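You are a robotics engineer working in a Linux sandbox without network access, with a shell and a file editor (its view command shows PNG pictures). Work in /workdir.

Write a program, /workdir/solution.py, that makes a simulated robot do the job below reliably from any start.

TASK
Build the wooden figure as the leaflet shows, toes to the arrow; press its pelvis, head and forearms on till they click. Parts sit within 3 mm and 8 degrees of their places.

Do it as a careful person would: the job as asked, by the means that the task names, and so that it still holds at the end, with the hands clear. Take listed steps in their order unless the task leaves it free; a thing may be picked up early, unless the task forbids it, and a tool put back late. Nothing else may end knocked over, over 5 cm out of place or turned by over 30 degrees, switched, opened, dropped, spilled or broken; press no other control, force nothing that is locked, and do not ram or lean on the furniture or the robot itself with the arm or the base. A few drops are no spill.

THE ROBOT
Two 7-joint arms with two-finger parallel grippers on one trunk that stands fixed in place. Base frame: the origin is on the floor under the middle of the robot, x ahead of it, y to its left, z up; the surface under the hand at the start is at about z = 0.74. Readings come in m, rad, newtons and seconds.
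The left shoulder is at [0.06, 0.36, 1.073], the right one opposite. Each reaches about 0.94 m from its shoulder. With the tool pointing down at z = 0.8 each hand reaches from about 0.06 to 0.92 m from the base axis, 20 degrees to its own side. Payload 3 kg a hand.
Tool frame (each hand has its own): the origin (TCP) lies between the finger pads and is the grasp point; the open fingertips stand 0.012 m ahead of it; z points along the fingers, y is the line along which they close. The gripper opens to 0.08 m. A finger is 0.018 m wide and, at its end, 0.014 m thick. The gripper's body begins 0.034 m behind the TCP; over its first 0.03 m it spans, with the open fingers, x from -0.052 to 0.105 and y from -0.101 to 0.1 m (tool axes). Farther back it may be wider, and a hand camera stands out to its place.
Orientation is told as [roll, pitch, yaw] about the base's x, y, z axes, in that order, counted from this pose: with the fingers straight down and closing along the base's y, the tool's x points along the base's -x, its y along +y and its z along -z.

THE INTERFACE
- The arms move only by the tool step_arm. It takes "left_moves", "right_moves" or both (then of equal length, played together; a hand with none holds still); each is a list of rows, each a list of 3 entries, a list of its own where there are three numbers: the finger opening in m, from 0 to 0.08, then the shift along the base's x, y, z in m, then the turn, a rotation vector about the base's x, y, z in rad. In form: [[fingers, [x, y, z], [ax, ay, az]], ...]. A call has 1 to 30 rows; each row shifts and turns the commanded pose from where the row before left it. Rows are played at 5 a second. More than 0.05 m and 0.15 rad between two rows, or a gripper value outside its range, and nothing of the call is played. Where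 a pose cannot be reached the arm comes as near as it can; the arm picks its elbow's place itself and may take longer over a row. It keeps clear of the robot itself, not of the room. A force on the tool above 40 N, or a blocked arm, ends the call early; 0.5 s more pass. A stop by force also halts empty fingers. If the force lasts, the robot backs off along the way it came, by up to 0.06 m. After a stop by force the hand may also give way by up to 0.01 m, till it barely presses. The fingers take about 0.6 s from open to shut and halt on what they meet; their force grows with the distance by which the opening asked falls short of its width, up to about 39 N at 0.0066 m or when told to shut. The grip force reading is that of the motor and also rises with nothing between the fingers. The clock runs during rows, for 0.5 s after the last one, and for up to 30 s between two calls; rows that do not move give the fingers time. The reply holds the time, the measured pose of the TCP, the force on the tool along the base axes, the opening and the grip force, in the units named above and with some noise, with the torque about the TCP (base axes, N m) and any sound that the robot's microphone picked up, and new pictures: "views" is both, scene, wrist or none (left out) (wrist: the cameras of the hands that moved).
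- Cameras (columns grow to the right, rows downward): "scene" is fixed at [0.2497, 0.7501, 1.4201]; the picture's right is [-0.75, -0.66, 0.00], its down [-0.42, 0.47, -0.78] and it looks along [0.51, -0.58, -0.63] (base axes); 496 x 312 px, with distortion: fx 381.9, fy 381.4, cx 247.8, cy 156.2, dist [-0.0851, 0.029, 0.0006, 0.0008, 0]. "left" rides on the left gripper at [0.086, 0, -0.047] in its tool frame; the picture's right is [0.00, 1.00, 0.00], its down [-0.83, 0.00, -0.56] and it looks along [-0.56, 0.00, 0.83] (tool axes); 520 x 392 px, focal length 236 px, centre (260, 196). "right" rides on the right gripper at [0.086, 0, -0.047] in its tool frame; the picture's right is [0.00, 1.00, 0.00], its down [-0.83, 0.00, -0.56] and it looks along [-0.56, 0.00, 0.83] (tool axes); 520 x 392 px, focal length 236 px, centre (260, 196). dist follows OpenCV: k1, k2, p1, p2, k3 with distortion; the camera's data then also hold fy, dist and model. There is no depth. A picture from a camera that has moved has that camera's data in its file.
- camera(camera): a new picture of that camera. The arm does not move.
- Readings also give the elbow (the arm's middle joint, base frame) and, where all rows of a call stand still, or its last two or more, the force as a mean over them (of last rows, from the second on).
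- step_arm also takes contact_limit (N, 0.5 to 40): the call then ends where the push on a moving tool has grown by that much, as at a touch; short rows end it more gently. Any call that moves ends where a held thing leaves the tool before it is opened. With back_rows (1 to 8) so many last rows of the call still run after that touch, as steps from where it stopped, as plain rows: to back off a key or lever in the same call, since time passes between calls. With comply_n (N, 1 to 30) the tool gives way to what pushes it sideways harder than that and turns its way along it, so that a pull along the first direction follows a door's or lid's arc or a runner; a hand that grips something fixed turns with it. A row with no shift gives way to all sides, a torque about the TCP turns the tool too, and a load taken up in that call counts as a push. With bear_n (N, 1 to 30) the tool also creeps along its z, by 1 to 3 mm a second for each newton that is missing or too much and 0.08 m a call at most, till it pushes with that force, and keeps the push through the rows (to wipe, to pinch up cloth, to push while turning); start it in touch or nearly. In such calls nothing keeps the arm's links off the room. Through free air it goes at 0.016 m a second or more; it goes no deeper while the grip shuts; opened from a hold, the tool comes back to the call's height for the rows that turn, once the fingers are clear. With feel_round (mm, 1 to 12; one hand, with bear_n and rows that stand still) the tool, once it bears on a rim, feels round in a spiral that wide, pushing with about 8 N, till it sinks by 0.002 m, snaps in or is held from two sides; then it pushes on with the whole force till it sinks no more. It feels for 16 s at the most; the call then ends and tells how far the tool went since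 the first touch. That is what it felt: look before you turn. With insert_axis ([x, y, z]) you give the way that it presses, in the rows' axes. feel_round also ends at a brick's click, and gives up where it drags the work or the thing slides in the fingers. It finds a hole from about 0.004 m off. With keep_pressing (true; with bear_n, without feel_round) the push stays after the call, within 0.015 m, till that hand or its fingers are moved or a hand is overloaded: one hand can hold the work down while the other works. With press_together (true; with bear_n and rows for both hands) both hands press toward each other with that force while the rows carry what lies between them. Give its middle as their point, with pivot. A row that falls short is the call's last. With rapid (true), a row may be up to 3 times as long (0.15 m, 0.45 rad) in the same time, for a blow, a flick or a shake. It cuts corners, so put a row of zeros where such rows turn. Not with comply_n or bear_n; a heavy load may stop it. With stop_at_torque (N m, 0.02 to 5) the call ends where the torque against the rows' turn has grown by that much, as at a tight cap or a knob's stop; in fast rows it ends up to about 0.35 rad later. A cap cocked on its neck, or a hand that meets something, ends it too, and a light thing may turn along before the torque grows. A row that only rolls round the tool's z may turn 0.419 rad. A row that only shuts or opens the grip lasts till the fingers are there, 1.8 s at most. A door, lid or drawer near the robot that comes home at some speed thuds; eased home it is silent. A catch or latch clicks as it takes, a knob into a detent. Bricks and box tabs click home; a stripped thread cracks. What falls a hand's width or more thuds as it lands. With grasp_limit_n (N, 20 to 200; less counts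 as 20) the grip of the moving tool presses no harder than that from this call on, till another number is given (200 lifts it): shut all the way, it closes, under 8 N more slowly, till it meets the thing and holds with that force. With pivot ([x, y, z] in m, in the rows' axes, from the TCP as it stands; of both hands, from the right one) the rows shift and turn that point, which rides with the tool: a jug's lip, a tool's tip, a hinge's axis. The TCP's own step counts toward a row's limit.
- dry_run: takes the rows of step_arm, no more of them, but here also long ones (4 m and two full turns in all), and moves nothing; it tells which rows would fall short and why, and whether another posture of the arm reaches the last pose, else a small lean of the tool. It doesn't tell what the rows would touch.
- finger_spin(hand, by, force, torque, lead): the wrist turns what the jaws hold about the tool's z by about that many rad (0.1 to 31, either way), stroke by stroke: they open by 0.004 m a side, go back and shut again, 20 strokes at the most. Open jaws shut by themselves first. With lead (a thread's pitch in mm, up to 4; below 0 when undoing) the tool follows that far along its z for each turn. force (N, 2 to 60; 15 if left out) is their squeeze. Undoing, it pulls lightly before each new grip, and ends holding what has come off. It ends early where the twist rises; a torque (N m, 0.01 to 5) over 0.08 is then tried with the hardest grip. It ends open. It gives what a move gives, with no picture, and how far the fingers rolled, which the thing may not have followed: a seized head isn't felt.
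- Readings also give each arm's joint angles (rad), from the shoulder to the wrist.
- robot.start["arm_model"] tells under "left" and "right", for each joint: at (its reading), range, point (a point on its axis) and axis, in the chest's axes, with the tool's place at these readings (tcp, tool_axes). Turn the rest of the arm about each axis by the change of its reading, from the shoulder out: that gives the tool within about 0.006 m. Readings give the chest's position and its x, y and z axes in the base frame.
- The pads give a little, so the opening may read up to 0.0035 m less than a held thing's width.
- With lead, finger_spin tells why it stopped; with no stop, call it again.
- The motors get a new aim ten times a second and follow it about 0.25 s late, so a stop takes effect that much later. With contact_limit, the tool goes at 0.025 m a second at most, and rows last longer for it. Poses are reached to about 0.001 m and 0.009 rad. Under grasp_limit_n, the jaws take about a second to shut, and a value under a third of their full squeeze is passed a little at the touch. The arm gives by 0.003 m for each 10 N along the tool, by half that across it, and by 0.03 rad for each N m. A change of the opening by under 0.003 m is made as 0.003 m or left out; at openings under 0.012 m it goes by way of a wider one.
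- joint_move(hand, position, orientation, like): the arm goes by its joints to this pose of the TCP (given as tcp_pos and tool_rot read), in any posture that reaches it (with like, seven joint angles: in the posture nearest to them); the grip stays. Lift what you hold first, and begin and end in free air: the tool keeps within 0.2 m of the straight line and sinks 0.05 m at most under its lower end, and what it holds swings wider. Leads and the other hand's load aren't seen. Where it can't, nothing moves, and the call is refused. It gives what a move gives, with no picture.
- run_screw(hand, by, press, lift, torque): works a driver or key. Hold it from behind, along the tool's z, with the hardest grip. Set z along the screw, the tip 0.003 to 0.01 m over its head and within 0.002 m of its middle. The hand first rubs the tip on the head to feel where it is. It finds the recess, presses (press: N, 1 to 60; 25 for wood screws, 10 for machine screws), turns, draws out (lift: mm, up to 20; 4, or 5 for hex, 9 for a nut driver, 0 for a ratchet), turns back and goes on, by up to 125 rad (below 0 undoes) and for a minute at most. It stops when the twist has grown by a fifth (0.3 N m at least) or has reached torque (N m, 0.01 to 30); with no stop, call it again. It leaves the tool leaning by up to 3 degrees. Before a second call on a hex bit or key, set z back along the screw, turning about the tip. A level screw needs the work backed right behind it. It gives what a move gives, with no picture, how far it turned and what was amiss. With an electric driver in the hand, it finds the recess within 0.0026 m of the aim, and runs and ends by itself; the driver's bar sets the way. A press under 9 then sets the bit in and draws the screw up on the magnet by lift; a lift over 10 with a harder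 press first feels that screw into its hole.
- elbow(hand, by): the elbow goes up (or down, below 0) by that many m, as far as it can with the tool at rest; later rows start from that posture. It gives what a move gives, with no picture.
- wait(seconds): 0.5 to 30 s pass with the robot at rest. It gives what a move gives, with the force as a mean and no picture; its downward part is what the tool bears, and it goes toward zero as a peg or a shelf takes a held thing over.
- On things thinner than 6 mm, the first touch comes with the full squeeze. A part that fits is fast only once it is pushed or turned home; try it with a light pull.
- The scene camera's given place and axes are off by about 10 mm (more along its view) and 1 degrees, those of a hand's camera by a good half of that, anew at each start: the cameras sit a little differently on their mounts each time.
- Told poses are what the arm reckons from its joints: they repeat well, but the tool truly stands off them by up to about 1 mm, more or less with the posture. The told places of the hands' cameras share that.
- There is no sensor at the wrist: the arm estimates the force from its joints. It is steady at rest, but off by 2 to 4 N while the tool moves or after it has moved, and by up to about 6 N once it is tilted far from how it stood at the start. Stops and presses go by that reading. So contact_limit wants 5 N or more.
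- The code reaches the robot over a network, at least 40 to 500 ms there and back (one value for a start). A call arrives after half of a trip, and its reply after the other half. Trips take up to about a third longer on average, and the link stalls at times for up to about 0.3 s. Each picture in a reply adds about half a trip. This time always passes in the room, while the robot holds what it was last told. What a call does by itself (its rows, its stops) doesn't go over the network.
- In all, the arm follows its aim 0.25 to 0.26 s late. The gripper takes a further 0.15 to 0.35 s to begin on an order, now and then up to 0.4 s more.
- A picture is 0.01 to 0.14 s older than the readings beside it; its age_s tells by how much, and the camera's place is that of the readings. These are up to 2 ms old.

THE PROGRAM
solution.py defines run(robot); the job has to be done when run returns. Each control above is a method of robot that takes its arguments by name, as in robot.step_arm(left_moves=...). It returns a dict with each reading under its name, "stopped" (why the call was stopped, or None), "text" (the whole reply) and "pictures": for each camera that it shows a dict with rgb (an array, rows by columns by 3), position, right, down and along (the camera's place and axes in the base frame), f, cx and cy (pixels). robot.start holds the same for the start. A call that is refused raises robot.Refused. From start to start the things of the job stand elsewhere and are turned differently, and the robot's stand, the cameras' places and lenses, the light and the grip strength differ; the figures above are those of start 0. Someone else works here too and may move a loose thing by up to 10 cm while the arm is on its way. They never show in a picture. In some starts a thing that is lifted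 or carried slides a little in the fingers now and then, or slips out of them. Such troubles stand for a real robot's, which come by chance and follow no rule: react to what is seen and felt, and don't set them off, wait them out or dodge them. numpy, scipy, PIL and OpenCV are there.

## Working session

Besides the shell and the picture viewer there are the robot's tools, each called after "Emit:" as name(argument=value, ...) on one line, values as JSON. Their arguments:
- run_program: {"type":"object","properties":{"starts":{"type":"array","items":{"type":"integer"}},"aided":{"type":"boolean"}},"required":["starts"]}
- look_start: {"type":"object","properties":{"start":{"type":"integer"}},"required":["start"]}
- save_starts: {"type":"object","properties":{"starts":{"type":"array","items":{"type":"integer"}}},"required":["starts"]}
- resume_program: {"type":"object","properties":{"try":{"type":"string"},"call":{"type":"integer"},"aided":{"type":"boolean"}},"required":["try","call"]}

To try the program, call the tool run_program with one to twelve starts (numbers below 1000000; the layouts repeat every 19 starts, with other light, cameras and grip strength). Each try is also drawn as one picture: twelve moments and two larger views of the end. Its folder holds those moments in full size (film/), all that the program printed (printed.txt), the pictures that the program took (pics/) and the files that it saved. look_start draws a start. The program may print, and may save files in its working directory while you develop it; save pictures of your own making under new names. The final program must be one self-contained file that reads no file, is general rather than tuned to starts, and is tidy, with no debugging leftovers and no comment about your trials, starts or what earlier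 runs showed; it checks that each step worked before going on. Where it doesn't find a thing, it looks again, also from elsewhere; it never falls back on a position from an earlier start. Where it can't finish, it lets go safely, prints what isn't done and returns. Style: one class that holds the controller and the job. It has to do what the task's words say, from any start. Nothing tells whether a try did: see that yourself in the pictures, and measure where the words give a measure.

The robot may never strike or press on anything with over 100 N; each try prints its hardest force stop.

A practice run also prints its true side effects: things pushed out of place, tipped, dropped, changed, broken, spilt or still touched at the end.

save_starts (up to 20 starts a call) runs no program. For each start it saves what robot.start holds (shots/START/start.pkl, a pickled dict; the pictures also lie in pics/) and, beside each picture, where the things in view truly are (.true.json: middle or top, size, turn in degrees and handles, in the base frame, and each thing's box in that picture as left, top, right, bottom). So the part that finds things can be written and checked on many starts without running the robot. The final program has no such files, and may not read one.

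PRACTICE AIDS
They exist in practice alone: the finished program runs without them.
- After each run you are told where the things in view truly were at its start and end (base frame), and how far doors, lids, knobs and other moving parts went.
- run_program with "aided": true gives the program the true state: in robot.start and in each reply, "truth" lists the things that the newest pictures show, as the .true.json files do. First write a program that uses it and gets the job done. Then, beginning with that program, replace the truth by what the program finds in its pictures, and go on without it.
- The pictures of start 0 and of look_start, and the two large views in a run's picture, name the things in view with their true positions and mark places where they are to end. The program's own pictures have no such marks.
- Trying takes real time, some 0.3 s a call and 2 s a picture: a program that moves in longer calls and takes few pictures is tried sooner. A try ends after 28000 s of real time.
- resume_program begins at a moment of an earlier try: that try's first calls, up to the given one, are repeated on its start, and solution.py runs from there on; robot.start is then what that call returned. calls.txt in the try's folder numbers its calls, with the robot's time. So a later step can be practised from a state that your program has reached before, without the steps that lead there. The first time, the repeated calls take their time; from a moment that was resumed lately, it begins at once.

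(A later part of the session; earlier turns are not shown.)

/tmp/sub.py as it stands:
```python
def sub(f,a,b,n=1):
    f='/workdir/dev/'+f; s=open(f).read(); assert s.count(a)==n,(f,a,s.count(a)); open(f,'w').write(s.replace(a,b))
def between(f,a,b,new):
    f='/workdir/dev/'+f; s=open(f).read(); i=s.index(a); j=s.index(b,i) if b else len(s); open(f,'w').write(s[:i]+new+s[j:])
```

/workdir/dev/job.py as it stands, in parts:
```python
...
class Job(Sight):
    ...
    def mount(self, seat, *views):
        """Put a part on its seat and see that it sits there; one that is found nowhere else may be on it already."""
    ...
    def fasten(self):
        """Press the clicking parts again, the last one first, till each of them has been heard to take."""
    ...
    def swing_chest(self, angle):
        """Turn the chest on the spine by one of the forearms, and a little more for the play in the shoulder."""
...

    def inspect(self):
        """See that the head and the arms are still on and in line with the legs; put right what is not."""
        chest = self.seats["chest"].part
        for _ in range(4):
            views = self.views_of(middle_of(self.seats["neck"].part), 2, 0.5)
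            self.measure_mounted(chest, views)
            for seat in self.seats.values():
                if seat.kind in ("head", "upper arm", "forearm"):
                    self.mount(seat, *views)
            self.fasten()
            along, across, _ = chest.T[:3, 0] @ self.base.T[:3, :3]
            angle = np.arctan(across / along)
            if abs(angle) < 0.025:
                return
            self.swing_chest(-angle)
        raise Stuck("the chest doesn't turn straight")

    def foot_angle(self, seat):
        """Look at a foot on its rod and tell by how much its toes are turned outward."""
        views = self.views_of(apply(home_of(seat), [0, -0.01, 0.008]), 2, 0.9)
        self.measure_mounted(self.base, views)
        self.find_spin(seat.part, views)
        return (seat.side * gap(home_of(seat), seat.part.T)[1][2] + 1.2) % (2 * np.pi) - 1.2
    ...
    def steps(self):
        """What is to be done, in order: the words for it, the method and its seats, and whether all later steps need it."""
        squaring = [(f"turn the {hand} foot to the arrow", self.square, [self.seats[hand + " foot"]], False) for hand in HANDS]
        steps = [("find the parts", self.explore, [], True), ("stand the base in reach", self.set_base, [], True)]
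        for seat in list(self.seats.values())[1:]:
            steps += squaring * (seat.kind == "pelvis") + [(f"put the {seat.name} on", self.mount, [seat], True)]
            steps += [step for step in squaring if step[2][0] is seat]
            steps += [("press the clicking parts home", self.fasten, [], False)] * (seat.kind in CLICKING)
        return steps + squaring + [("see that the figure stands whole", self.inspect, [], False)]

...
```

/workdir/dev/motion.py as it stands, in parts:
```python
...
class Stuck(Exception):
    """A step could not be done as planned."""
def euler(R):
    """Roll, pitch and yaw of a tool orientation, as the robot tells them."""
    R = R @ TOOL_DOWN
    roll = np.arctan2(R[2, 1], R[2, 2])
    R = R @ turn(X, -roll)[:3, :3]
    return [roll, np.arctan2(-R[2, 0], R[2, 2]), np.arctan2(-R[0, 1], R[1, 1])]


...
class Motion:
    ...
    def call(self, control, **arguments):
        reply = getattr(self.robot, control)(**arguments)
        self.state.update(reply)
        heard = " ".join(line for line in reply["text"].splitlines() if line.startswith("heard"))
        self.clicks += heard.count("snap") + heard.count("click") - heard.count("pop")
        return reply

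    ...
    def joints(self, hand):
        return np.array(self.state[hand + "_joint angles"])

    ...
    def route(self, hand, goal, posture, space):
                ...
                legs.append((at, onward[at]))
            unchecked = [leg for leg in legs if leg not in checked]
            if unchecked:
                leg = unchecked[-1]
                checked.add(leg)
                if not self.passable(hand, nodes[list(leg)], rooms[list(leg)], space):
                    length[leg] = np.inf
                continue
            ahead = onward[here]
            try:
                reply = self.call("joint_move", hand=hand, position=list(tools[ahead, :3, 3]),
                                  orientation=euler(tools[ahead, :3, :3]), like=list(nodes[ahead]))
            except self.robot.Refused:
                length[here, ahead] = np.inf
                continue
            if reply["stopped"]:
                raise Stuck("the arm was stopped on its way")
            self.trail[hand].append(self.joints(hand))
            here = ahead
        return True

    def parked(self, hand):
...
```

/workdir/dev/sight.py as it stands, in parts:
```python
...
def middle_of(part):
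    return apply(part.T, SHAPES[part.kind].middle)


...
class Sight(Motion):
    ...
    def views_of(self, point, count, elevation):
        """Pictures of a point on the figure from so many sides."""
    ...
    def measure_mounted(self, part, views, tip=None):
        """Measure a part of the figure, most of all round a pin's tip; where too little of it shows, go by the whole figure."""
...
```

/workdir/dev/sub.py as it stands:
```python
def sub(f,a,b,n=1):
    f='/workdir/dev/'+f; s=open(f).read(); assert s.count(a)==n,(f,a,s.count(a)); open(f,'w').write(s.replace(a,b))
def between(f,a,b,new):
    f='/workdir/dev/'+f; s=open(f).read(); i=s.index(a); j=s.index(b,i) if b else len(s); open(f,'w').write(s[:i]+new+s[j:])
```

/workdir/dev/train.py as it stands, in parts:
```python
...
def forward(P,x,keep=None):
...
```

```bash
cd /workdir/dev; cat harness.py offline.py jm.py jm2.py; cat offall.sh s.sh
```

```text
"""dev wrapper: logs everything, saves views and per-step states"""
import re, sys, os, time, pickle, traceback, builtins
import job, sight, find, motion
from job import *
np.set_printoptions(precision=1,suppress=True,linewidth=200)
NAMES={'figure base':'base','figure foot':'foot','figure shin':'shin','knee ball':'knee','figure thigh':'thigh','waist ball':'waist','figure chest':'chest','figure neck':'neck','upper arm':'upper arm','figure pelvis':'pelvis','figure head':'head','figure forearm':'forearm'}
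def log(*a):
    with open('out.txt','a') as f: builtins.print(*a,file=f)
def job_print(t):
    if not t.startswith('Mishap'): builtins.print(t[:200])
    elif not isinstance(sys.exc_info()[1],Stuck): log('!! Error',traceback.format_exc()[-700:])
job.print=job_print
mm=lambda v:np.asarray(v)*1000
def stuck_init(self,*a): Exception.__init__(self,*a); log('!! STUCK',*a,'@',traceback.extract_stack()[-2].name)
Stuck.__init__=stuck_init
_fit=sight.fit; LAST={'fit':(0,0,0)}
def fit_spy(*a,**k): r=_fit(*a,**k); LAST['fit']=r; return r
sight.fit=job.fit=fit_spy
def sh(): return f'sh{LAST["fit"][1]:.2f}/{LAST["fit"][2]}'
class Dev(Job):
    tries=8
    def __init__(s,robot,saved=None):
        if saved: s.__dict__.update(saved); s.robot=robot; s.state.update(robot.start); s.patch()
        else: super().__init__(robot); s.n=0
        s.nv=0; s.vf=open('views.pkl','wb'); s.t0=time.time()
    def patch(s):
        for k,v in vars(Job(SimpleNamespace(start=s.state))).items(): s.__dict__.setdefault(k,v)
        for k,t in figure_seats().items():
            if k!='base': s.seats[k].at,s.seats[k].pin,s.seats[k].spins=t.at,t.pin,t.spins; s.seats[k].__dict__.setdefault('threaded',False)
            s.seats[k].on_base=t.on_base; p=s.seats[k].part
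            if p is not None: p.__dict__.setdefault('carrier',None if k=='base' else s.seats[k].carrier.part); p.__dict__.setdefault('height',TABLE+t.on_base[2,3])
        if s.base_home is None and s.site is not None: s.base_home=facing(s.site)
        for p in s.parts:
            for k,v in (('carrier',None),('height',TABLE),('sure',True)): p.__dict__.setdefault(k,v)
    first=0
    def steps(s):
        s.list=super().steps()[s.first:int(open('/workdir/dev/last.txt').read())+1 if os.path.exists('/workdir/dev/last.txt') else None]; s.step=s.first-1; return s.list
    def persist(s,step,*a,**k):
        if step==s.park: return super().persist(step,*a,**k)
        s.step+=1; log(f'== step {s.step} {s.list[s.step-s.first][0]} c{s.n} t{s.state["time"]:.1f} real{time.time()-s.t0:.0f}')
        d={k:v for k,v in s.__dict__.items() if k not in('robot','vf','list')}; d['state']={k:v for k,v in s.state.items() if k!='pictures'}
        pickle.dump(d,open(f'state{s.step}.pkl','wb'))
        return super().persist(step,*a,tries=min(s.tries,k['tries']))
    def call(s,control,**a):
        try: r=super().call(control,**a)
        except s.robot.Refused as e: log('   refused',control,str(e)[:260],'from',np.round(s.joints(a['hand']),2).tolist() if 'hand' in a else '','like',np.round(a.get('like',0),2).tolist()); raise
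        s.n+=1
        with open('joints.pkl','ab') as f: pickle.dump(dict(n=s.n,control=control,args=a,text=r['text'],time=r['time'],q={h:s.joints(h) for h in HANDS},tool={h:s.tool(h) for h in HANDS}),f)
        ex=[l for l in r['text'].split('\n') if not l.startswith(('left_','right_','time','chest','stop')) and 'joints allow' not in l and 'hardest press' not in l]
        hs=[h for h in HANDS if h+'_moves' in a or a.get('hand')==h]
        if r['stopped'] or ex or a.get('contact_limit',0)>10 or traceback.extract_stack()[-2].name=='press':
            log(f"   c{s.n} {control} lim={a.get('contact_limit')}",re.sub(r'stopped in |the force on the tool|\(\w+ hand\)','',str(r['stopped']))[:70],ex,*[f"{h[0]} F{np.array(r[h+'_contact_force'])} p{mm(r[h+'_tcp_pos'])}" for h in hs])
        return r
    def look(s,hand,*g,**k):
        s.state.pop('pictures',None)
        try: return super().look(hand,*g,**k)
        finally:
            p=s.state.get('pictures',{}).get(hand)
            if p is not None:
                part=s.held[hand]; pickle.dump(dict(png=cv2.imencode('.png',p['rgb'])[1],told=told_camera(p),err=s.mount_error[hand],gain=s.gains[hand],f=p['f'],centre=np.array([p['cx'],p['cy']])-0.5,tool=s.tool(hand),width=s.width(hand),side=hand,call=s.n,step=getattr(s,'step',-1),
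                    held=(part.kind,part.grip) if part else None,held_number=part.number if part else None,numbers=[q.number for q in s.standing()],mounted=[q.mounted for q in s.standing()],
                    tools={h:(s.tool(h),s.width(h),(s.held[h].kind,s.held[h].grip) if s.held[h] else None) for h in HANDS},
                    bodies=[(q.kind,q.T) for q in s.standing()],boards=s.boards,truth=s.state.get('truth')),s.vf); s.vf.flush(); s.nv+=1
    def terr(s,part,T=None):
        T=part.T if T is None else T
        if T is None: return ''
        c=np.vstack([p.corners for p in SHAPES[part.kind].pieces]); c=apply(T,(c.min(0)+c.max(0))/2)
        ts=[t for t in s.state.get('truth') or [] if NAMES.get(t['name'])==part.kind]
        if not ts: return ''
        t=min(ts,key=lambda t:np.linalg.norm(c-t['centre'])); return f"err{mm(c-t['centre'])} tilt{np.degrees(np.arccos(T[2,2].clip(-1,1))):.0f}/{t['tilt']} yaw{np.degrees(np.arctan2(T[1,0],T[0,0])):.0f}/{t['yaw']:.0f}"
    def measure_grip(s,hand,view,settling):
        p=s.held[hand]; g=p.grip
        try: super().measure_grip(hand,view,settling)
        finally:
            m=SHAPES[p.kind].middle; d=mm(apply(p.grip,m)-apply(g,m)); a=np.degrees(gap(g,p.grip)[1])
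            if abs(d).max()>0.5 or abs(a).max()>1 or LAST['fit'][1]<0.7: log(f'   v{s.nv} grip {p.kind} d{d} a{a}',sh(),s.terr(p,view.tool@p.grip))
    def measure_mounted(s,p,views,tip=None):
        g=p.T
        try: super().measure_mounted(p,views,tip)
        finally: log(f'   v{s.nv-1} carrier {p.kind} d{mm(p.T[:3,3]-g[:3,3])} a{np.degrees(gap(g,p.T)[1])}',sh(),s.terr(p))
    def recognise(s,p,views):
        g=p.T; super().recognise(p,views); m=SHAPES[p.kind].middle; log(f'   v{s.nv-1} see {p.kind} d{mm(apply(p.T,m)-apply(g,m))}',sh(),s.terr(p))
    def sits(s,p,views,least):
        r=super().sits(p,views,least); log(f'   v{s.nv-1} sits {p.kind} {r} d{mm(gap(p.T,LAST["fit"][0])[0])}',sh(),f'w{wood_share(p.kind,LAST["fit"][0],views,s.bodies(p)):.2f}',s.terr(p)); return r
    def refit(s,p,views,tip):
        r=super().refit(p,views,tip)
        if not r: log(f'   v{s.nv-1} weak {p.kind}',sh())
        return r
    def take_stock(s,views):
        super().take_stock(views); log(f'v{s.nv} stock missing',[p.kind for p in s.parts if p.T is None],'lying',[p.kind for p in s.standing() if p.T[2,2]<0.95 and not p.mounted])
    def explore(s):
        super().explore(); log('scene',np.round([s.front,s.back,s.end],2).tolist(),len(s.boards),*[mm(e) for e in s.mount_error.values()])
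        pickle.dump({'T':[p.T for p in s.parts]}|{k:getattr(s,k) for k in ('boards','fixtures','front','back','end')}|{'start':{k:v for k,v in s.robot.start.items() if k not in('pictures','truth')}},open('scene.pkl','wb'))
    def grip(s,plan):
        g=plan.grasp; log(f'c{s.n} grip {plan.part.kind} {plan.hand} at{mm(plan.part.T[:3,3])} tilt{np.degrees(np.arccos(-g.tool[2,2].clip(-1,1))):.0f} w{mm(g.width):.0f}+{mm(g.opening-g.width):.0f} cost{plan.cost:.1f}'); super().grip(plan)
    def put_down(s,hand,goals):
        p=s.held[hand]; super().put_down(hand,goals); log(f'   put {p.kind} at{mm(p.T[:3,3])} z{p.T[2,2]:.2f}',sh())
    def over_seat(s,hand,seat):
        r=super().over_seat(hand,seat); log(f'   v{s.nv-1} c{s.n} over seat {mm(r)} pin{mm(seat.pin):.0f} F{np.array(s.state[hand+"_contact_force"])}'); return r
    def foot_angle(s,seat):
        a=super().foot_angle(seat); log(f'   v{s.nv-1} foot angle {np.degrees(a):.1f}',sh(),s.terr(seat.part)); return a
    def swing_chest(s,a): log(f'   swing {np.degrees(a):.1f}'); super().swing_chest(a)
    def nudge(s,seat,a,b): log(f'   nudge {np.degrees(a):.1f} -> {np.degrees(b):.1f}'); super().nudge(seat,a,b)
def run(robot,cls=Dev):
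    first,saved=0,None
    if os.path.exists('/workdir/dev/resume.txt'):
        r,first=open('/workdir/dev/resume.txt').read().split(); first=int(first); saved=pickle.load(open(f'/workdir/runs/{r}/state{first}.pkl','rb'))
    d=cls(robot,saved)
    d.first=first
    try: d.build(); builtins.print('done',d.n,d.nv,d.state['time'])
    except Exception as e: log(traceback.format_exc()[-900:]); builtins.print('failed',repr(e))
"""kinematic dry run of the whole job on stored scenes: offline.py 'layouts' [jitter seed]"""
import sys,pickle,time,os,glob,traceback
import job,sight
from job import *
np.set_printoptions(precision=2,suppress=True,linewidth=200)
def make_scenes():
    import data; from collect import unpack
    for d in data.RUNS:
        n=int(d.split('start')[1])%19; f=f'/workdir/scenes/{n}.pkl'
        if os.path.exists(f): continue
        old=not os.path.exists(d+'/data.pkl'); st=pickle.load(open(d+('/log.pkl' if old else '/data.pkl'),'rb'))[0]
        st={k:v for k,v in st.items() if k not in('pictures','truth')}
        V=[v for v in data.load(d)[0] if v.survey]; data.seg(V,'/workdir/dev/net.pkl'); j=Job(SimpleNamespace(start=st)); j.map_table(V)
        print(n,[p.kind for p in j.parts if p.T is None],[p.kind for p in j.standing() if p.T[2,2]<0.95],np.round([j.front,j.back,j.end],2),flush=True)
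        pickle.dump({'start':st,'T':[p.T for p in j.parts],**{k:getattr(j,k) for k in('boards','fixtures','front','back','end')}},open(f,'wb'))
class Off(Job):
    def __init__(s,sc,verbose):
        super().__init__(SimpleNamespace(start=sc['start'],Refused=KeyError)); s.n=0; s.out=[]; s.verbose=verbose; s.expect=0
        for k in('boards','fixtures','front','back','end'): setattr(s,k,sc[k])
        for p,T in zip(s.parts,sc['T']): p.T=T
    def say(s,*a):
        s.out.append(' '.join(map(str,a)))
        if s.verbose: print(*a,flush=True)
    def put(s,h,T,q):
        q,met=settle(s.arms[h],T[None],np.array(q)[None],10,margin=0.03,pull=0.0)
        if not met[0]: s.say('!unreach',h)
        s.state.update({h+'_tcp_pos':T[:3,3],h+'_tool_rot':euler(T[:3,:3]),h+'_joint angles':q[0]})
    def call(s,c,**a):
        s.n+=1
        if c=='joint_move': s.put(a['hand'],pose(a['position'],Rotation.from_euler('xyz',a['orientation']).as_matrix()@TOOL_DOWN),a['like'])
        for h in HANDS:
            if h+'_moves' in a:
                T=s.tool(h); assert len(a[h+'_moves'])<=30
                for w,d,r in a[h+'_moves']:
                    assert np.linalg.norm(d)<=0.05 and np.linalg.norm(r)<=0.15
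                    T=pose(T[:3,3]+d,Rotation.from_rotvec(r).as_matrix()@T[:3,:3])
                s.put(h,T,s.joints(h)); s.state[h+'_grip_width']=w or (s.held[h].width if s.held[h] else s.expect)
        return {'stopped':None,'text':''}
    def look(s,h,*g,**k): return s.slide(h,*g) if g else s.fingers(h,s.opening[h],1)
    def recognise(s,*a): pass
    def measure_mounted(s,*a): pass
    def sits(s,*a): return True
    def explore(s): pass
    def search(s): s.in_doubt=False
    def press(s,hand,seat,clicks): s.clicks=clicks
    def foot_angle(s,seat):
        s.views_of(apply(home_of(seat),[0,-0.01,0.008]),2,0.9); return seat.side*gap(home_of(seat),seat.part.T)[1][2]
    def nudge(s,seat,a,b): super().nudge(seat,a,b); seat.part.T=home_of(seat)@turn(Z,seat.side*b)
    def grip(s,p):
        s.expect=p.grasp.width
        if s.verbose: print(f'{s.n} grip {p.part.kind} {p.hand} {p.part.T[:3,3]} w{s.expect} tilt{np.degrees(np.arccos(-p.grasp.tool[2,2].clip(-1,1))):.0f} cost{p.cost:.1f}',flush=True)
        super().grip(p)
    def put_down(s,h,g):
        if s.held[h] is s.base: s.say('B')
        p=s.held[h]; super().put_down(h,g)
        if p.kind=='foot' and p.T[2,2]>0.8: p.T=frame([*p.T[:2,3],s.level(p.T[:3,3])],Z,p.T[:3,0]) if 0 else resting('foot',Z,np.arctan2(p.T[1,1],p.T[0,1])+np.pi/2,np.append(middle_of(p)[:2],s.level(p.T[:3,3])))
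    def set_aside(s,p,*a,**k):
        r=super().set_aside(p,*a,**k); s.say('+' if r else 'NO',p.kind); return r
def main():
    job.fit=lambda k,T,*a,**kw:(T,1,100); job.print=lambda t:t.startswith('Not') and print(t[:100])
    for n in eval(sys.argv[1]):
        o=Off(pickle.load(open(f'/workdir/scenes/{n}.pkl','rb')),'-v' in sys.argv); t=time.time()
        Stuck.__init__=lambda self,*a:(Exception.__init__(self,*a),o.say('!!',*a))[0]
        o.persist=lambda step,*a,tries:Job.persist(o,step,*a,tries=2)
        o.build(); r='ok' if all(s.part for s in o.seats.values()) else 'FAIL'
        print(n,r,o.n,f'{time.time()-t:.0f}s site{o.site[:2]}','; '.join(o.out)[:400],flush=True)
if __name__=='__main__':
    os.makedirs('/workdir/scenes',exist_ok=True)
    make_scenes() if sys.argv[1]=='make' else main()
import pickle,glob,sys,numpy as np
np.set_printoptions(precision=2,suppress=True,linewidth=200)
R=[]
for run in sorted(sum((glob.glob('/workdir/runs/'+g) for g in sys.argv[1:]),[])):
    J=[]
    with open(f'{run}/joints.pkl','rb') as f:
        while True:
            try: J.append(pickle.load(f))
            except EOFError: break
    for a,b in zip(J,J[1:]):
        if b['control']!='joint_move': continue
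        h=b['args']['hand']; dq=abs(b['q'][h]-a['q'][h]); w=float([l for l in b['text'].split('\n') if l.startswith(h+'_grip_width')][0].split(':')[1])
        g=float([l for l in b['text'].split('\n') if l.startswith(h+'_grasp_force')][0].split(':')[1])
        R.append((run[-11:],b['n'],a['control']=='joint_move' and a['args']['hand']==h,g>10,b['time']-a['time']-0.85-dq.max()/0.73,dq,'leant' in b['text']))
for chained in (1,0):
    for held in (0,1):
        e=np.array([r[4] for r in R if r[2]==chained and r[3]==held]); print('chained',chained,'held',held,len(e),np.percentile(e,[1,10,50,90,99,100]))
print('leant',[r[:2] for r in R if r[6]])
for r in sorted([r for r in R if r[2]],key=lambda r:-r[4])[:14]: print(r[0],r[1],r[3],round(r[4],1),r[5])
import pickle,glob,sys,re
from job import *
from scipy.spatial.transform import Slerp
np.set_printoptions(precision=2,suppress=True,linewidth=200)
def feats(arm,a,b):
    q=np.linspace(a,b,41); T=forward(arm,q)[2]; R=Rotation.from_matrix(T[:,:3,:3]); s=np.linspace(0,1,41)
    sl=Slerp([0,1],R[[0,-1]])(s); dev=min((sl*R.inv()).magnitude().max(),9)
    g=T[:,2,:3]; chord=unit(g[0]*(1-s[:,None])+g[-1]*s[:,None]); gd=np.arccos((g@chord.T).max(1).clip(-1,1)).max()
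    tilt=np.arccos((g@g[0]).clip(-1,1)); z=np.arccos(-T[:,2,2].clip(-1,1))
    tr=T[:,:3,3]; sw=np.linalg.norm(tr-np.linspace(tr[0],tr[-1],41),axis=1).max()
    return np.array([abs(b-a).max(),dev,gd,tilt.max()-tilt[-1],z.max()-max(z[0],z[-1]),sw,min(tr[0,2],tr[-1,2])-tr[:,2].min(),(R[0]*R[-1].inv()).magnitude()])
R=[]
for run in sorted(sum((glob.glob('/workdir/runs/'+g) for g in sys.argv[1:]),[])):
    J=[]; arms=pickle.load(open(sorted(glob.glob(run+'/state*.pkl'))[0],'rb'))['arms']
    with open(f'{run}/joints.pkl','rb') as f:
        while True:
            try: J.append(pickle.load(f))
            except EOFError: break
    ref=[(np.array(eval(m.group(1))),np.array(eval(m.group(2)))) for m in re.finditer(r'found no way.*from (\[.*?\]) like (\[.*?\])',open(run+'/out.txt').read())]
    for a,b in zip(J,J[1:]):
        if b['control']!='joint_move': continue
        h=b['args']['hand']; g=float([l for l in b['text'].split('\n') if l.startswith(h+'_grasp_force')][0].split(':')[1])
        rs=[r for r in ref if abs(r[0]-a['q'][h]).max()<0.011]; ref=[r for r in ref if not any(r is x for x in rs)]
        for r in rs: R.append((run[-2:],b['n'],'REF',g>10,99,feats(arms[h],*r),r[1]-r[0]))
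        dq=b['q'][h]-a['q'][h]
        R.append((run[-2:],b['n'],'after' if rs else 'chain' if a['control']=='joint_move' and a['args']['hand']==h else 'first',g>10,b['time']-a['time']-0.85-abs(dq).max()/0.73,feats(arms[h],a['q'][h],b['q'][h]),dq))
pickle.dump(R,open('/tmp/jm.pkl','wb'))
print('maxdq slerpdev gravdev tiltover zover swing sink rot')
for r in R:
    if r[2]=='REF': print(*r[:4],r[5],r[6])
H=[r for r in R if r[3] and r[2] in('chain','first')]
for r in sorted(H,key=lambda r:-r[5][2])[:22]: print(*r[:3],'%.1f'%r[4],r[5])
print('by slerp dev')
for r in sorted(H,key=lambda r:-r[5][1])[:8]: print(*r[:3],'%.1f'%r[4],r[5])
print('by dq')
for r in sorted(H,key=lambda r:-r[5][0])[:12]: print(*r[:3],'%.1f'%r[4],r[5])
#!/bin/bash
export OPENBLAS_NUM_THREADS=1; cd /workdir/dev
L=${1:-list(range(19))}
timeout 560 python3 offline.py "($L)[0::2]" $2 > /tmp/o0 2>&1 & timeout 560 python3 offline.py "($L)[1::2]" $2 > /tmp/o1 2>&1; wait; cat /tmp/o0 /tmp/o1 | sort -n | cut -c1-260
#!/bin/bash
# s.sh RUNPREFIX : mishaps per run
for d in /workdir/runs/$1*; do echo "## $(basename $d)"; awk '/^== step/{st=$3} /^c[0-9]+ grip/{g=$1" "$3" "$4} /STUCK|leant|refused|left the tool|pop|Error|stock missing \[.[a-z]/{sub(/^ +/,""); print "s" st, "[" g "]", $0}' $d/out.txt | sed 's/!! STUCK//; s/  */ /g; s/refused joint_move//' | cut -c1-${2:-170} | uniq -c -w 60 | sed 's/^ *//' | head -${3:-25}; done
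```

```bash
cd /workdir/dev; python3 - <<'E'
from sub import *
sub('motion.py','''            ahead = onward[here]
            try:
                reply = self.call("joint_move", hand=hand, position=list(tools[ahead, :3, 3]),
                                  orientation=euler(tools[ahead, :3, :3]), like=list(nodes[ahead]))
            except self.robot.Refused:
                length[here, ahead] = np.inf
                continue
            if reply["stopped"]:
                raise Stuck("the arm was stopped on its way")
            self.trail[hand].append(self.joints(hand))
            here = ahead
        return True
''','''            ahead, start = onward[here], self.joints(hand)
            try:
                self.follow(hand, tools[ahead], nodes[ahead])
                here = ahead
            except self.robot.Refused:
                if (self.joints(hand) != start).any():
                    return False
                length[here, ahead] = np.inf
        return True

    def follow(self, hand, goal, posture):
        """Move the joints straight to a posture; with a load in short stretches, lest the arm take a way of its own."""
        count = int(abs(posture - self.joints(hand)).max() / 0.9) + 1 if self.held[hand] else 1
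        between = np.linspace(self.joints(hand), posture, count + 1)[1:]
        for q, T in zip(between, [*forward(self.arms[hand], between)[2][:-1], goal]):
            if self.call("joint_move", hand=hand, position=list(T[:3, 3]), orientation=euler(T[:3, :3]), like=list(q))["stopped"]:
                raise Stuck("the arm was stopped on its way")
        self.trail[hand].append(self.joints(hand))
''')
between('job.py','    def inspect(self):','    def foot_angle','''    def inspect(self):
        """See that the head and the arms are still on; put back what is not."""
        views = self.views_of(middle_of(self.seats["neck"].part), 2, 0.5)
        self.measure_mounted(self.seats["chest"].part, views)
        for seat in self.seats.values():
            if seat.kind in ("head", "upper arm", "forearm"):
                self.mount(seat, *views)
        self.fasten()

    def straighten(self):
        """Bring the whole figure's shoulders in line with its legs."""
        chest = self.seats["chest"].part
        for _ in range(4):
            self.inspect()
            along, across, _ = chest.T[:3, 0] @ self.base.T[:3, :3]
            angle = np.arctan(across / along)
            if abs(angle) < 0.025:
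                return
            self.swing_chest(-angle)
        raise Stuck("the chest doesn't turn straight")

''')
sub('job.py','''        return steps + squaring + [("see that the figure stands whole", self.inspect, [], False)]''','''        steps += [("see that the figure stands whole", self.inspect, [], False), *squaring]
        return steps + [("set the shoulders straight", self.straighten, [], False)]''')
E
cat sight.py | sed -n 1,263p
```

```text
from find import *
from net import segment

# Views of the table's left half: where the camera is, the spot that it looks at, and the way that the fingers point.
SURVEY = [((0.40, 0.38, 1.07), (0.58, 0.38), (1, 0)), ((0.36, 0.12, 1.07), (0.50, 0.12), (1, 0.3)),
          ((0.58, 0.04, 1.12), (0.60, 0.28), (0.4, 1)), ((0.58, 0.12, 1.13), (0.74, 0.06), (1, -0.4)),
          ((0.70, 0.20, 1.11), (0.84, 0.10), (1, -0.8)), ((0.66, 0.34, 1.11), (0.79, 0.36), (1, 0.1)),
          ((0.56, 0.44, 1.10), (0.62, 0.24), (0.2, -1)), ((0.56, 0.28, 1.12), (0.52, 0.30), (1, 0.2))]
STUBBY = ("knee", "waist", "neck", "head")
PAD = np.array([0, 0, 0.003])


def middle_of(part):
    return apply(part.T, SHAPES[part.kind].middle)


def upright(T):
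    return T[2, 2] > 0.999


def unlikeliness(part, grip, axes):
    """The cost of believing that a held part has gone to another grip; it slides most easily along the last of the axes."""
    shift = (apply(grip @ inv(part.grip), PAD) - PAD) @ axes
    off_pads = np.linalg.norm((apply(grip, SHAPES[part.kind].skin) - PAD)[:, ::2], axis=1).min() > 0.007
    return 40 * np.hypot(*shift[:2]) + 4 * abs(shift[2]) + 0.15 * np.linalg.norm(gap(part.grip, grip)[1]) + off_pads


class Sight(Motion):
    # ---- seeing ----

    def bodies(self, *ignored):
        """The pieces and poses of all known parts, standing or held."""
        held = [(part, self.tool(hand) @ part.grip) for hand, part in self.held.items() if part and part not in ignored]
        return [(SHAPES[part.kind].pieces, T) for part, T in [(part, part.T) for part in self.standing(*ignored)] + held]

    def loose(self, *ignored):
        return [part for part in self.standing(*ignored) if not part.mounted]

    def look(self, hand, *goals, step=0.015, settling=False):
        """Take a picture, after a short move if there is a goal; what the hand holds is measured in it."""
        if goals:
            reply = self.slide(hand, *goals, step=step, views="wrist")
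        else:
            reply = self.fingers(hand, self.opening[hand], 1, views="wrist")
        if reply["stopped"]:
            raise Stuck("the hand was stopped on its way")
        picture = reply["pictures"][hand]
        rgb = (picture["rgb"] * self.gains[hand]).round().clip(0, 255).astype(np.uint8)
        view = SimpleNamespace(rgb=rgb, maps=segment(rgb), told=told_camera(picture), f=picture["f"],
                               centre=np.array([picture["cx"], picture["cy"]]) - 0.5, tool=self.tool(hand))
        view.T = nudged(view.told, self.mount_error[hand])
        view.hand = [(finger_pieces(self.width(hand)), view.tool)]
        part = self.held[hand]
        if part:
            self.measure_grip(hand, view, settling)
            view.hand.append((SHAPES[part.kind].pieces, view.tool @ part.grip))
        view.clear = clear_mask(view)
        return view

    def holds(self, hand):
        return self.width(hand) > 0.45 * self.held[hand].width

    def measure_grip(self, hand, view, settling):
        """Find how the held part sits: it settles along the fingers as they shut, and may slide down or pivot later."""
        part = self.held[hand]
        if not self.holds(hand):
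            raise Stuck(f"the {part.kind} has slipped out")
        others, down = self.bodies(part), unit(-view.tool[2, :3] * [1, 0, 1])
        axes = frame([0, 0, 0], Z if settling else down, Y)[:3, :3]
        slack = [0.0004, 0.0003, 0.0015] if settling else [0.0002, 0.0001, 0.0004]
        rolls = (part.kind == "pelvis") * (1 - (part.grip[:3, 2] @ axes[:, 1:]) ** 2)
        riders = self.riders() if part is self.base else []
        T, share, count = fit(part.kind, part.grip, [view], others, slack, [0.01, *0.004 + 0.026 * rolls], axes, 0.003,
                              held=True, riders=riders)
        if share < 0.75:
            shifts = [0 * Z, *(0.004 * np.vstack([X, -X, Z, -Z])), *np.outer([0.006, 0.012, 0.019, 0.027], down)]
            starts = [shifted(turn(Y, pivot) @ part.grip, shift) for shift in shifts for pivot in (0, 0.25, -0.25)]
            starts += [turn(axis, angle) @ part.grip for axis in (X, -X, Y, -Y) for angle in (0.5, 1.0) if part.kind in STUBBY]
            turn_slack = [0.15, *0.015 + 0.135 * np.maximum(rolls, part.kind in STUBBY)]
            fits = [fit(part.kind, start, [view], others, [0.0008, 0.0008, 0.004], turn_slack, axes, 0.005, held=True, riders=riders)
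                    for start in starts]
            merits = [found * min(length / (0.8 * count + 1), 1) - unlikeliness(part, slid, axes) for slid, found, length in fits]
            if max(merits) > max(share + 0.15, 0.55):
                T, share, count = fits[np.argmax(merits)]
        part.grip, part.doubts = (T, 0) if share > 0.45 else (part.grip, part.doubts + 1)

    def check_grip(self, hand):
        part = self.held[hand]
        if part.doubts > 1:
            raise Stuck(f"the {part.kind} doesn't sit in the fingers as it should")
        if not close(inv(part.grip), inv(part.taken), 0.009, 0.12 if part.kind == "pelvis" else np.pi):
            raise Stuck(f"the {part.kind} has slid too far in the fingers")

    def overview(self, hand):
        """Views of the table's half on a hand's side; with each search they lie farther from the usual places."""
        views, mirror = [], np.array([1, HANDS[hand], 1])
        for eye, at, heading in SURVEY:
            stray = self.random.uniform(-1, 1, 3) * (0.008 + 0.015 * min(self.searches, 3))
            for aside in ((0, 0, 0), (-0.04, 0, 0.07), (-0.08, 0.03, 0.14)):
                goal = aimed((np.add(eye, aside) + stray) * mirror, (np.append(at, TABLE) + 2 * stray * [1, 1, 0]) * mirror,
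                             np.append(heading, 0) * mirror)
                if self.gripper_room([goal], OPEN, self.obstacles())[0] > 0.025:
                    try:
                        self.travel(hand, goal)
                    except Stuck:
                        continue
                    self.opening[hand] = OPEN
                    views.append(self.look(hand))
                    break
        return views

    def explore(self):
        """Calibrate the hands' cameras and map the table."""
        views = []
        for hand in HANDS:
            self.gains[hand] = white_balance(self.robot.start["pictures"][hand]["rgb"])
            seen = self.overview(hand)
            self.mount_error[hand], misfit = calibrate(seen)
            if misfit > 0.001:
                seen += self.overview(hand)
                self.mount_error[hand], misfit = calibrate(seen)
            views += seen
        self.map_table(views)
        self.in_doubt = any(part.T is None for part in self.parts)

    def map_table(self, views):
        (self.front, self.back, self.end), self.boards, easel = find_scenery(views)
        self.take_stock(views)
        taken = cKDTree(self.obstacles()[len(self.fixtures):, :2])
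        pegs = [peg for peg in find_pegs(views, self.boards) if taken.query(peg[:2])[0] > 0.004]
        pegs += [part.T[:3, 3] for part in self.loose() if part.T[2, 2] > 0.99 and board_distance(self.boards, part.T[:3, 3]) < 0]
        self.fixtures = np.vstack([easel] + [block([x - 0.001, x + 0.001], [y - 0.001, y + 0.001], BOARD + np.array([0.003, 0.008]))
                                             for x, y, _ in pegs])

    def take_stock(self, views):
        """Find the figure and all loose parts anew."""
        T = find_base(views, self.riders())
        if T is not None:
            self.carry(self.base, T)
        loose = [part for part in self.parts if not part.mounted]
        for part in loose:
            part.T = None
        rods = [part.T @ pose([x, 0, 0]) for part in self.standing() if part is self.base for x in (0.014, -0.014)]
        known = self.bodies() + [(ROD_ROOM, rod) for rod in rods]
        for kind, T in find_parts(views, [part.kind for part in loose], self.level, (self.front, self.end), (self.back, 0.66), known):
            if all(np.linalg.norm((T - rod)[:2, 3]) > 0.006 for rod in rods):
                next(part for part in loose if part.kind == kind and part.T is None).T = T

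    def search(self):
        """Look over the whole table again."""
        self.take_stock([view for hand in HANDS for view in self.overview(hand)])
        self.in_doubt, self.unseen = False, self.unseen[:0]
        self.searches = self.searches + 1 if any(part.T is None for part in self.parts) else 0

    def views_of(self, point, count, elevation):
        """Pictures of a point on the figure from so many sides."""
        points, views = self.obstacles(), []
        tree, options = cKDTree(points), []
        for azimuth, rise in itertools.product(np.radians(np.arange(90, 271, 22.5)), (elevation, elevation + 0.3)):
            toward = np.array([np.cos(azimuth) * np.cos(rise), np.sin(azimuth) * np.cos(rise), np.sin(rise)])
            for sense in (1, -1):
                T = aimed(point + 0.19 * toward, point, sense * toward * [1, 1, 0])
                if self.gripper_room([T], OPEN, points)[0] > 0.012:
                    options.append((toward, T, abs(azimuth - np.pi) + rise))
        choices = [[cost + extra + 0.5 * self.parked(hand), hand, toward, T, posture] for hand in HANDS if options
                   for (toward, T, extra), posture, cost in zip(options, *self.reach(hand, [[o[1]] for o in options], tree))]
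        while len(views) < count:
            cost, hand, toward, T, posture = min(choices, key=lambda choice: choice[0], default=[np.inf] * 5)
            if not np.isfinite(cost):
                raise Stuck("there is no place to look from")
            self.travel(hand, T, posture)
            views.append(self.look(hand))
            choices = [choice for choice in choices if choice[1] == hand and choice[2] @ toward < 0.88]
        return views

    def carry(self, part, T):
        """Note a new pose for a part, and for all that sits on it."""
        for rider in self.figure():
            if rider.carrier is part:
                self.carry(rider, T @ inv(part.T) @ rider.T)
        part.T = T

    def riders(self):
        """The bodies on the base, with their poses in its frame."""
        return [(SHAPES[part.kind].pieces, inv(self.base.T) @ part.T) for part in self.figure()[1:]]

    def lose(self, part, why):
        """Give up what was believed about a part's place."""
        self.in_doubt, part.sure = True, False
        if not part.mounted:
            part.T = None
        raise Stuck(f"the {part.kind} {why}")

    def suspect(self, kind, T):
        """Keep clear of the room that a part would take at this pose, till the table has been looked over."""
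        self.unseen, self.in_doubt = np.vstack([self.unseen, apply(T, SHAPES[kind].skin)]), True

    def recognise(self, part, views):
        """Measure a loose part in close views; it may turn out to be of another kind, or to be gone."""
        others, kind = self.bodies(part), part.kind
        rivals = [p for p in self.parts if not p.mounted and p not in self.held.values()
                  and 0.55 < SHAPES[p.kind].volume / SHAPES[kind].volume < 1.8]
        found = identify(views, apply(part.T, SHAPES[kind].skin), {p.kind for p in rivals}, self.level, others, [(kind, part.T)])
        best = max(found, key=lambda k: found[k][0] * (1.03 if k == kind else 1), default=None)
        if best is not None:
            T, share, _ = fit(best, found[best][1], views, others, *leeway(found[best][1]), search=0.002)
        if best is None or share < 0.55:
            self.lose(part, "is not where it was")
        part.T = T
        if best != kind:
            next(p for p in rivals if p.kind == best).kind, part.kind = kind, best
            raise Stuck(f"what looked like the {kind} is the {best}")

    def refit(self, part, views, tip):
        """Correct the pose of a part of the figure if enough of its outline is found; the trunk takes the whole figure along."""
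        others, T = self.bodies(part, *self.held.values()), part.T
        if upright(self.base.T) and T[2, 2] > 0.99:
            T = frame([*T[:2, 3], part.height], Z, T[:3, 0])
        turn_slack = [0.002, 0.002, 0.05] if part is self.base else [0.01, 0.01, 0.06]
        T, share, count = fit(part.kind, T, views, others, [0.003, 0.003, 0.001], turn_slack, search=0.006)
        if share < 0.5 or count < 20:
            return False
        if tip is not None:
            T = fit(part.kind, T, views, others, 0.0005, 1e-4, search=0.0015, near=tip)[0]
        if part.kind in ("pelvis", "chest"):
            self.carry(self.base, shifted(self.base.T, (apply(T, SHAPES[part.kind].middle) - middle_of(part)) * [1, 1, 0]))
        self.carry(part, T)
        return True

    def measure_mounted(self, part, views, tip=None):
        """Measure a part of the figure, most of all round a pin's tip; where too little of it shows, go by the whole figure."""
        if part.kind in ("upper arm", "forearm"):
            self.measure_mounted(part.carrier, views)
        if self.refit(part, views, tip):
            return
        others = self.bodies(*self.held.values(), *self.figure())
        T, share, count = fit("base", self.base.T, views, others, [0.003, 0.003, 0.0005], [0.001, 0.001, 0.04], search=0.008,
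                              riders=self.riders())
        if count > 40 and share < 0.5:
            self.lose(self.base, "is not where it was")
        if count > 40:
            self.carry(self.base, T)
        if not self.refit(part, views, tip) and wood_share(part.kind, part.T, views, self.bodies(part, *self.held.values())) < 0.3:
            self.lose(part, "is not on the figure")

    def find_spin(self, foot, views):
        """Find how a foot is turned on its rod; its toes can't point at the other rod."""
        gain = judge(views, apply(foot.T, 0.008 * Z), 0.05, 0.0015, self.bodies(foot))
        outward = unit((foot.T - self.base.T)[:3, 3] * [1, 1, 0])
        poses = [(foot.T @ turn(Z, angle), angle) for angle in np.arange(-np.pi, np.pi, 0.12)]
        T = max((choice for choice in poses if choice[0][:3, 1] @ outward < 0.8),
                key=lambda choice: gain("foot", choice[0]) - 30 * abs(choice[1]))[0]
        fitted = fit("foot", T, views, self.bodies(foot), 0.0007, [0.003, 0.003, 0.1], search=0.003)[0]
        foot.T = T @ turn(Z, gap(T, fitted)[1][2])

    def sits(self, part, views, least):
        """Whether views show a mounted part where it should be: so great a share of its wood and outline, or more yet of its wood."""
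        if part.kind == "foot":
            self.find_spin(part, views)
        others, axes = self.bodies(part), part.T[:3, :3]
        T, share, count = fit(part.kind, part.T, views, others, [0.0015, 0.0015, 0.002], [0.015, 0.015, 0.3], axes, 0.004)
        near = np.linalg.norm(gap(part.T, T)[0]) < min(0.007, 0.24 * np.ptp(SHAPES[part.kind].skin[:, 2]))
        return near and wood_share(part.kind, T, views, others) > least + 0.25 * (share < least or count < 12)
```

```bash
cd /workdir/dev; export OPENBLAS_NUM_THREADS=1; ./offall.sh '[0,1,2,3]'; echo "027_start77 29" > resume.txt; cat ../solution.py
```

```text
0 ok 441 131s site[0.6 0. ] + pelvis; + foot; B
1 ok 467 126s site[0.66 0.  ] NO pelvis; B; + pelvis; B; + thigh
2 ok 421 78s site[0.64 0.  ] B
3 ok 436 87s site[0.6 0. ] + pelvis; B
import sys; sys.path.insert(0,'/workdir/dev')
from harness import run
```

Emit:
resume_program(try="027_start77", call=594, aided=true)

```text
start 77: the program ran to its end; ended at 1662 s after 120 calls; force stops 0; side effects: none; picture: runs/040_start77/film.png
truly, at the start (base frame, m): figure base middle [0.707, -0.007, 0.832], turned 35.0 degrees; figure foot middle [0.653, 0.289, 0.747], turned 134.0 degrees; figure shin middle [0.577, 0.423, 0.769], turned -162.0 degrees; knee ball middle [0.545, 0.099, 0.747], turned 70.0 degrees; figure thigh middle [0.661, 0.219, 0.769], turned -121.0 degrees; figure foot middle [0.525, 0.405, 0.747], turned 173.0 degrees; figure shin middle [0.602, 0.267, 0.769], turned -85.0 degrees; knee ball middle [0.754, 0.299, 0.755], turned 138.0 degrees; figure thigh middle [0.874, 0.119, 0.75], turned -167.0 degrees; waist ball middle [0.576, -0.41, 0.748], turned -165.0 degrees; figure chest middle [0.586, -0.248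, 0.77], turned -169.0 degrees; figure neck middle [0.765, -0.376, 0.754], turned -69.0 degrees; upper arm middle [0.547, 0.041, 0.77], turned 152.0 degrees; upper arm middle [0.614, -0.133, 0.77], turned 143.0 degrees; figure pelvis middle [0.885, -0.051, 0.75], turned 87.0 degrees; figure head middle [0.562, -0.056, 0.753], turned -140.0 degrees
truly, at the end (base frame, m): figure base middle [0.665, -0.001, 0.832], turned -89.0 degrees; figure foot middle [0.653, -0.016, 0.769], turned -86.0 degrees; figure shin middle [0.665, 0.013, 0.806], turned 158.0 degrees; knee ball middle [0.665, -0.015, 0.842], turned -15.0 degrees; figure thigh middle [0.665, 0.013, 0.878], turned -123.0 degrees; figure foot middle [0.653, 0.013, 0.769], turned -90.0 degrees; figure shin middle [0.665, -0.015, 0.806], turned -167.0 degrees; knee ball middle [0.665, 0.013, 0.842], turned 115.0 degrees; figure thigh middle [0.665, -0.015, 0.878], turned 15.0 degrees; waist ball middle [0.665, -0.001, 0.948], turned -108.0 degrees; figure chest middle [0.665, -0.001, 0.986], turned 90.0 degrees; figure neck middle [0.665, -0.002, 1.014], turned -23.0 degrees; upper arm middle [0.665, 0.058, 1.022], turned 154.0 degrees; upper arm middle [0.665, -0.061, 1.022], turned 143.0 degrees; figure pelvis middle [0.665, -0.001, 0.971], turned 91.0 degrees; figure head middle [0.665, -0.001, 1.041], turned -86.0 degrees
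The figure is built.
done 714 47 1662.2
```

```bash
cd /workdir/dev; rm resume.txt; export OPENBLAS_NUM_THREADS=1; ./s.sh 040; python3 jm.py '040*' | head -12; grep -E "^==|grip|swing|angle" ../runs/040_start77/out.txt | cut -c1-140 | head -30
```

```text
## 040_start77
1 s30 [] the forearm doesn't sit on its pin @ mount
chained 1 held 0 9 [-0.1  -0.09 -0.03  0.19  0.63  0.68]
chained 1 held 1 2 [0.05 0.07 0.15 0.23 0.25 0.25]
chained 0 held 0 38 [0.03 0.07 0.17 1.23 2.42 2.47]
chained 0 held 1 1 [0.25 0.25 0.25 0.25 0.25 0.25]
leant []
040_start77 602 False 0.7 [0.39 0.36 0.22 0.02 0.93 0.03 0.57]
040_start77 658 True 0.2 [0.19 0.17 0.05 0.09 0.67 0.2  0.88]
040_start77 596 False 0.1 [0.8  1.48 0.05 0.45 2.25 0.37 0.24]
040_start77 659 True 0.0 [0.14 0.17 0.1  0.09 0.68 0.2  0.88]
040_start77 645 False -0.0 [0.02 0.19 0.01 0.24 0.15 0.41 0.17]
040_start77 695 False -0.0 [0.41 0.37 0.2  0.   0.93 0.53 1.15]
040_start77 700 False -0.0 [0.11 0.05 0.1  0.12 0.05 0.11 0.13]
== step 29 turn the right foot to the arrow c594 t1412.2 real0
   v1 foot angle 2.4 sh0.99/85 err[ 1.  -0.9  0.5] tilt0/0 yaw-87/-86
== step 30 set the shoulders straight c600 t1429.3 real7
c648 grip forearm left at[598.7 411.1 750.4] tilt0 w12+16 cost2.2
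   v26 grip forearm d[-0.1  1.7 -1.9] a[-0.  2.  0.] sh0.96/71 
   v30 grip forearm d[-0.1  0.1  0. ] a[0.  0.1 0. ] sh0.47/15 
   swing -2.6
c668 grip forearm right at[ 667.3  -74.4 1033.3] tilt49 w8+16 cost0.1
   swing 2.0
c683 grip forearm right at[ 666.   -79.  1036.4] tilt49 w8+16 cost0.1
   swing -5.3
c698 grip forearm right at[ 672.5  -78.3 1036. ] tilt49 w8+16 cost0.1
```

```bash
cd /workdir/dev; sed -n '/c648 grip/,$p' ../runs/040_start77/out.txt | cut -c1-190 | tail -52
```

```text
c648 grip forearm left at[598.7 411.1 750.4] tilt0 w12+16 cost2.2
   v25 see forearm d[-0.2 -0.9 -2. ] sh0.93/184 
   v26 grip forearm d[-0.1  1.7 -1.9] a[-0.  2.  0.] sh0.96/71 
   v28 weak chest sh0.00/0
   v28 weak chest sh0.00/0
   v28 carrier chest d[-1.9  0.7 -2. ] a[-0.1 -0.   0. ] sh0.00/0 err[-1.5 -0.4 -1.1] tilt0/0 yaw-86/94
   v28 carrier upper arm d[-2.3  0.1 -2. ] a[-0.9  0.  -0.9] sh0.94/195 err[-1.8 -0.7 -1. ] tilt51/51 yaw-86/161
   v29 weak chest sh0.00/0
   v29 weak chest sh0.00/0
   v29 carrier chest d[ 1.3  0.9 -0.3] a[0.  0.  0.7] sh0.00/0 err[-0.2  0.5 -1.4] tilt0/0 yaw-86/94
   v29 carrier upper arm d[ 1.   0.9 -0.3] a[0.1 0.2 1. ] sh0.91/268 err[-1.2  0.1 -1.3] tilt51/51 yaw-85/161
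   v29 c663 over seat [ 0.6  0.1 13.1] pin10 F[0.3 1.6 0.5]
   v30 grip forearm d[-0.1  0.1  0. ] a[0.  0.1 0. ] sh0.47/15 
   v30 c665 over seat [0.6 0.2 3.1] pin10 F[-0.3  1.9  1.3]
   c666 step_arm lim=18.69077024042519 None ['heard: snap'] l F[-2.2  6.5  8.2] p[ 653.5   90.8 1052.7]
   v31 sits forearm True d[ 1.5 -1.6 -1.7] sh0.95/57 w0.84 
   v31 sits forearm True d[ 4.8 -3.2  1.1] sh0.88/204 w0.86 
   swing -2.6
c668 grip forearm right at[ 667.3  -74.4 1033.3] tilt49 w8+16 cost0.1
   v33 carrier chest d[ 1.2 -1.7  1.8] a[-0.  0. -2.] sh0.98/62 err[ 1.  -1.1  0.4] tilt0/0 yaw-87/93
   v33 carrier upper arm d[ 2.3 -1.2  1.9] a[-0.1  0.1  0.4] sh0.90/29 err[1.2 0.8 0.4] tilt50/51 yaw-88/144
   v33 carrier forearm d[ 2.8 -4.1  2.2] a[0.7 0.4 0.4] sh0.92/129 err[ 0.4 -1.9  0.9] tilt51/51 yaw-88/-89
   v36 carrier chest d[-0.6 -0.4  0.8] a[-0.  -0.   0.8] sh0.96/110 err[ 0.4 -1.5  1.2] tilt0/0 yaw-90/91
   v36 sits head True d[ 0.5 -0.1  3.9] sh0.94/102 w0.95 err[ 0.4 -1.4 -3.5] tilt0/1 yaw-147/-86
   v36 sits upper arm True d[-0.1  0.4  0.2] sh1.00/88 w0.92 err[ 0.  -1.6  1.2] tilt51/52 yaw-89/155
   v36 sits upper arm True d[ 0.8 -0.5 -0.4] sh0.93/104 w0.94 err[-0.   0.3  1.2] tilt50/52 yaw-90/143
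   v36 sits forearm True d[-0.3  0.9 -0.3] sh0.88/139 w0.83 
   v36 sits forearm True d[ 1.7  0.6 -1.6] sh0.97/207 w0.88 
   swing 2.0
c683 grip forearm right at[ 666.   -79.  1036.4] tilt49 w8+16 cost0.1
   v38 carrier chest d[ 0.5 -0.2 -1.2] a[0.  0.2 2.9] sh1.00/63 err[ 1.  -1.7 -0. ] tilt0/0 yaw-87/91
   v38 weak upper arm sh0.95/19
   v38 weak upper arm sh0.94/17
   v38 carrier upper arm d[ 0.7  0.7 -1.8] a[0.1 0.2 0.3] sh0.94/17 err[ 0.8  1.  -0.7] tilt50/52 yaw-90/143
   v38 carrier forearm d[ 1.   0.9 -2.2] a[0.6 0.3 0. ] sh0.96/101 err[ 0.2 -0.8  0.2] tilt51/52 yaw-91/-91
   v41 carrier chest d[-0.3 -0.6  1.7] a[-0.1 -0.   1.5] sh0.97/111 err[ 0.6 -1.3  1.1] tilt0/0 yaw-85/95
   v41 sits head True d[ 0.1 -0.1  4.6] sh0.93/103 w0.96 err[ 0.6 -1.3 -4. ] tilt0/1 yaw-150/-86
   v41 sits upper arm True d[-0.7 -0.   0.4] sh0.98/89 w0.92 err[ 0.5 -1.7  1.2] tilt51/52 yaw-84/159
   v41 sits upper arm True d[ 0.4 -0.7 -0.3] sh0.97/101 w0.93 err[ 0.9 -0.3  1.2] tilt50/52 yaw-86/148
   v41 sits forearm True d[-0.2  0.9 -0.4] sh0.95/150 w0.86 
   v41 sits forearm True d[ 1.1  0.7 -1.2] sh0.97/196 w0.86 
   swing -5.3
c698 grip forearm right at[ 672.5  -78.3 1036. ] tilt49 w8+16 cost0.1
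   v43 carrier chest d[ 0.4  1.2 -1.2] a[ 0.1 -0.1  4.1] sh0.95/63 err[ 1.  -0.2 -0. ] tilt0/0 yaw-81/95
   v43 carrier upper arm d[ 0.5 -0.8 -1.3] a[ 0.2 -0.2 -1.2] sh0.66/32 err[ 0.8 -1.1 -0.2] tilt50/52 yaw-87/148
   v43 carrier forearm d[-0.1  0.8 -1.4] a[ 0.3 -0.1 -0.5] sh0.97/100 err[ 0.4 -1.2 -0.4] tilt52/52 yaw-87/-85
   v46 carrier chest d[-0.5 -1.2  1.1] a[ 0.1 -0.1 -2.5] sh0.96/112 err[ 0.5 -1.4  1. ] tilt0/0 yaw-90/90
   v46 sits head True d[0.4 0.  4.5] sh0.93/103 w0.96 err[ 0.5 -1.4 -4. ] tilt0/1 yaw-150/-86
   v46 sits upper arm True d[0.3 0.4 0.2] sh0.99/88 w0.92 err[-0.2 -1.6  1.2] tilt51/52 yaw-89/154
   v46 sits upper arm True d[ 3.7  1.2 -0.1] sh0.89/102 w0.93 err[-3.7 -1.5  0.7] tilt50/52 yaw-95/143
   v46 sits forearm True d[ 0.8  0.6 -0.7] sh0.84/134 w0.81 
   v46 sits forearm True d[ 6.8  0.8 -1.1] sh0.99/202 w0.90 
```

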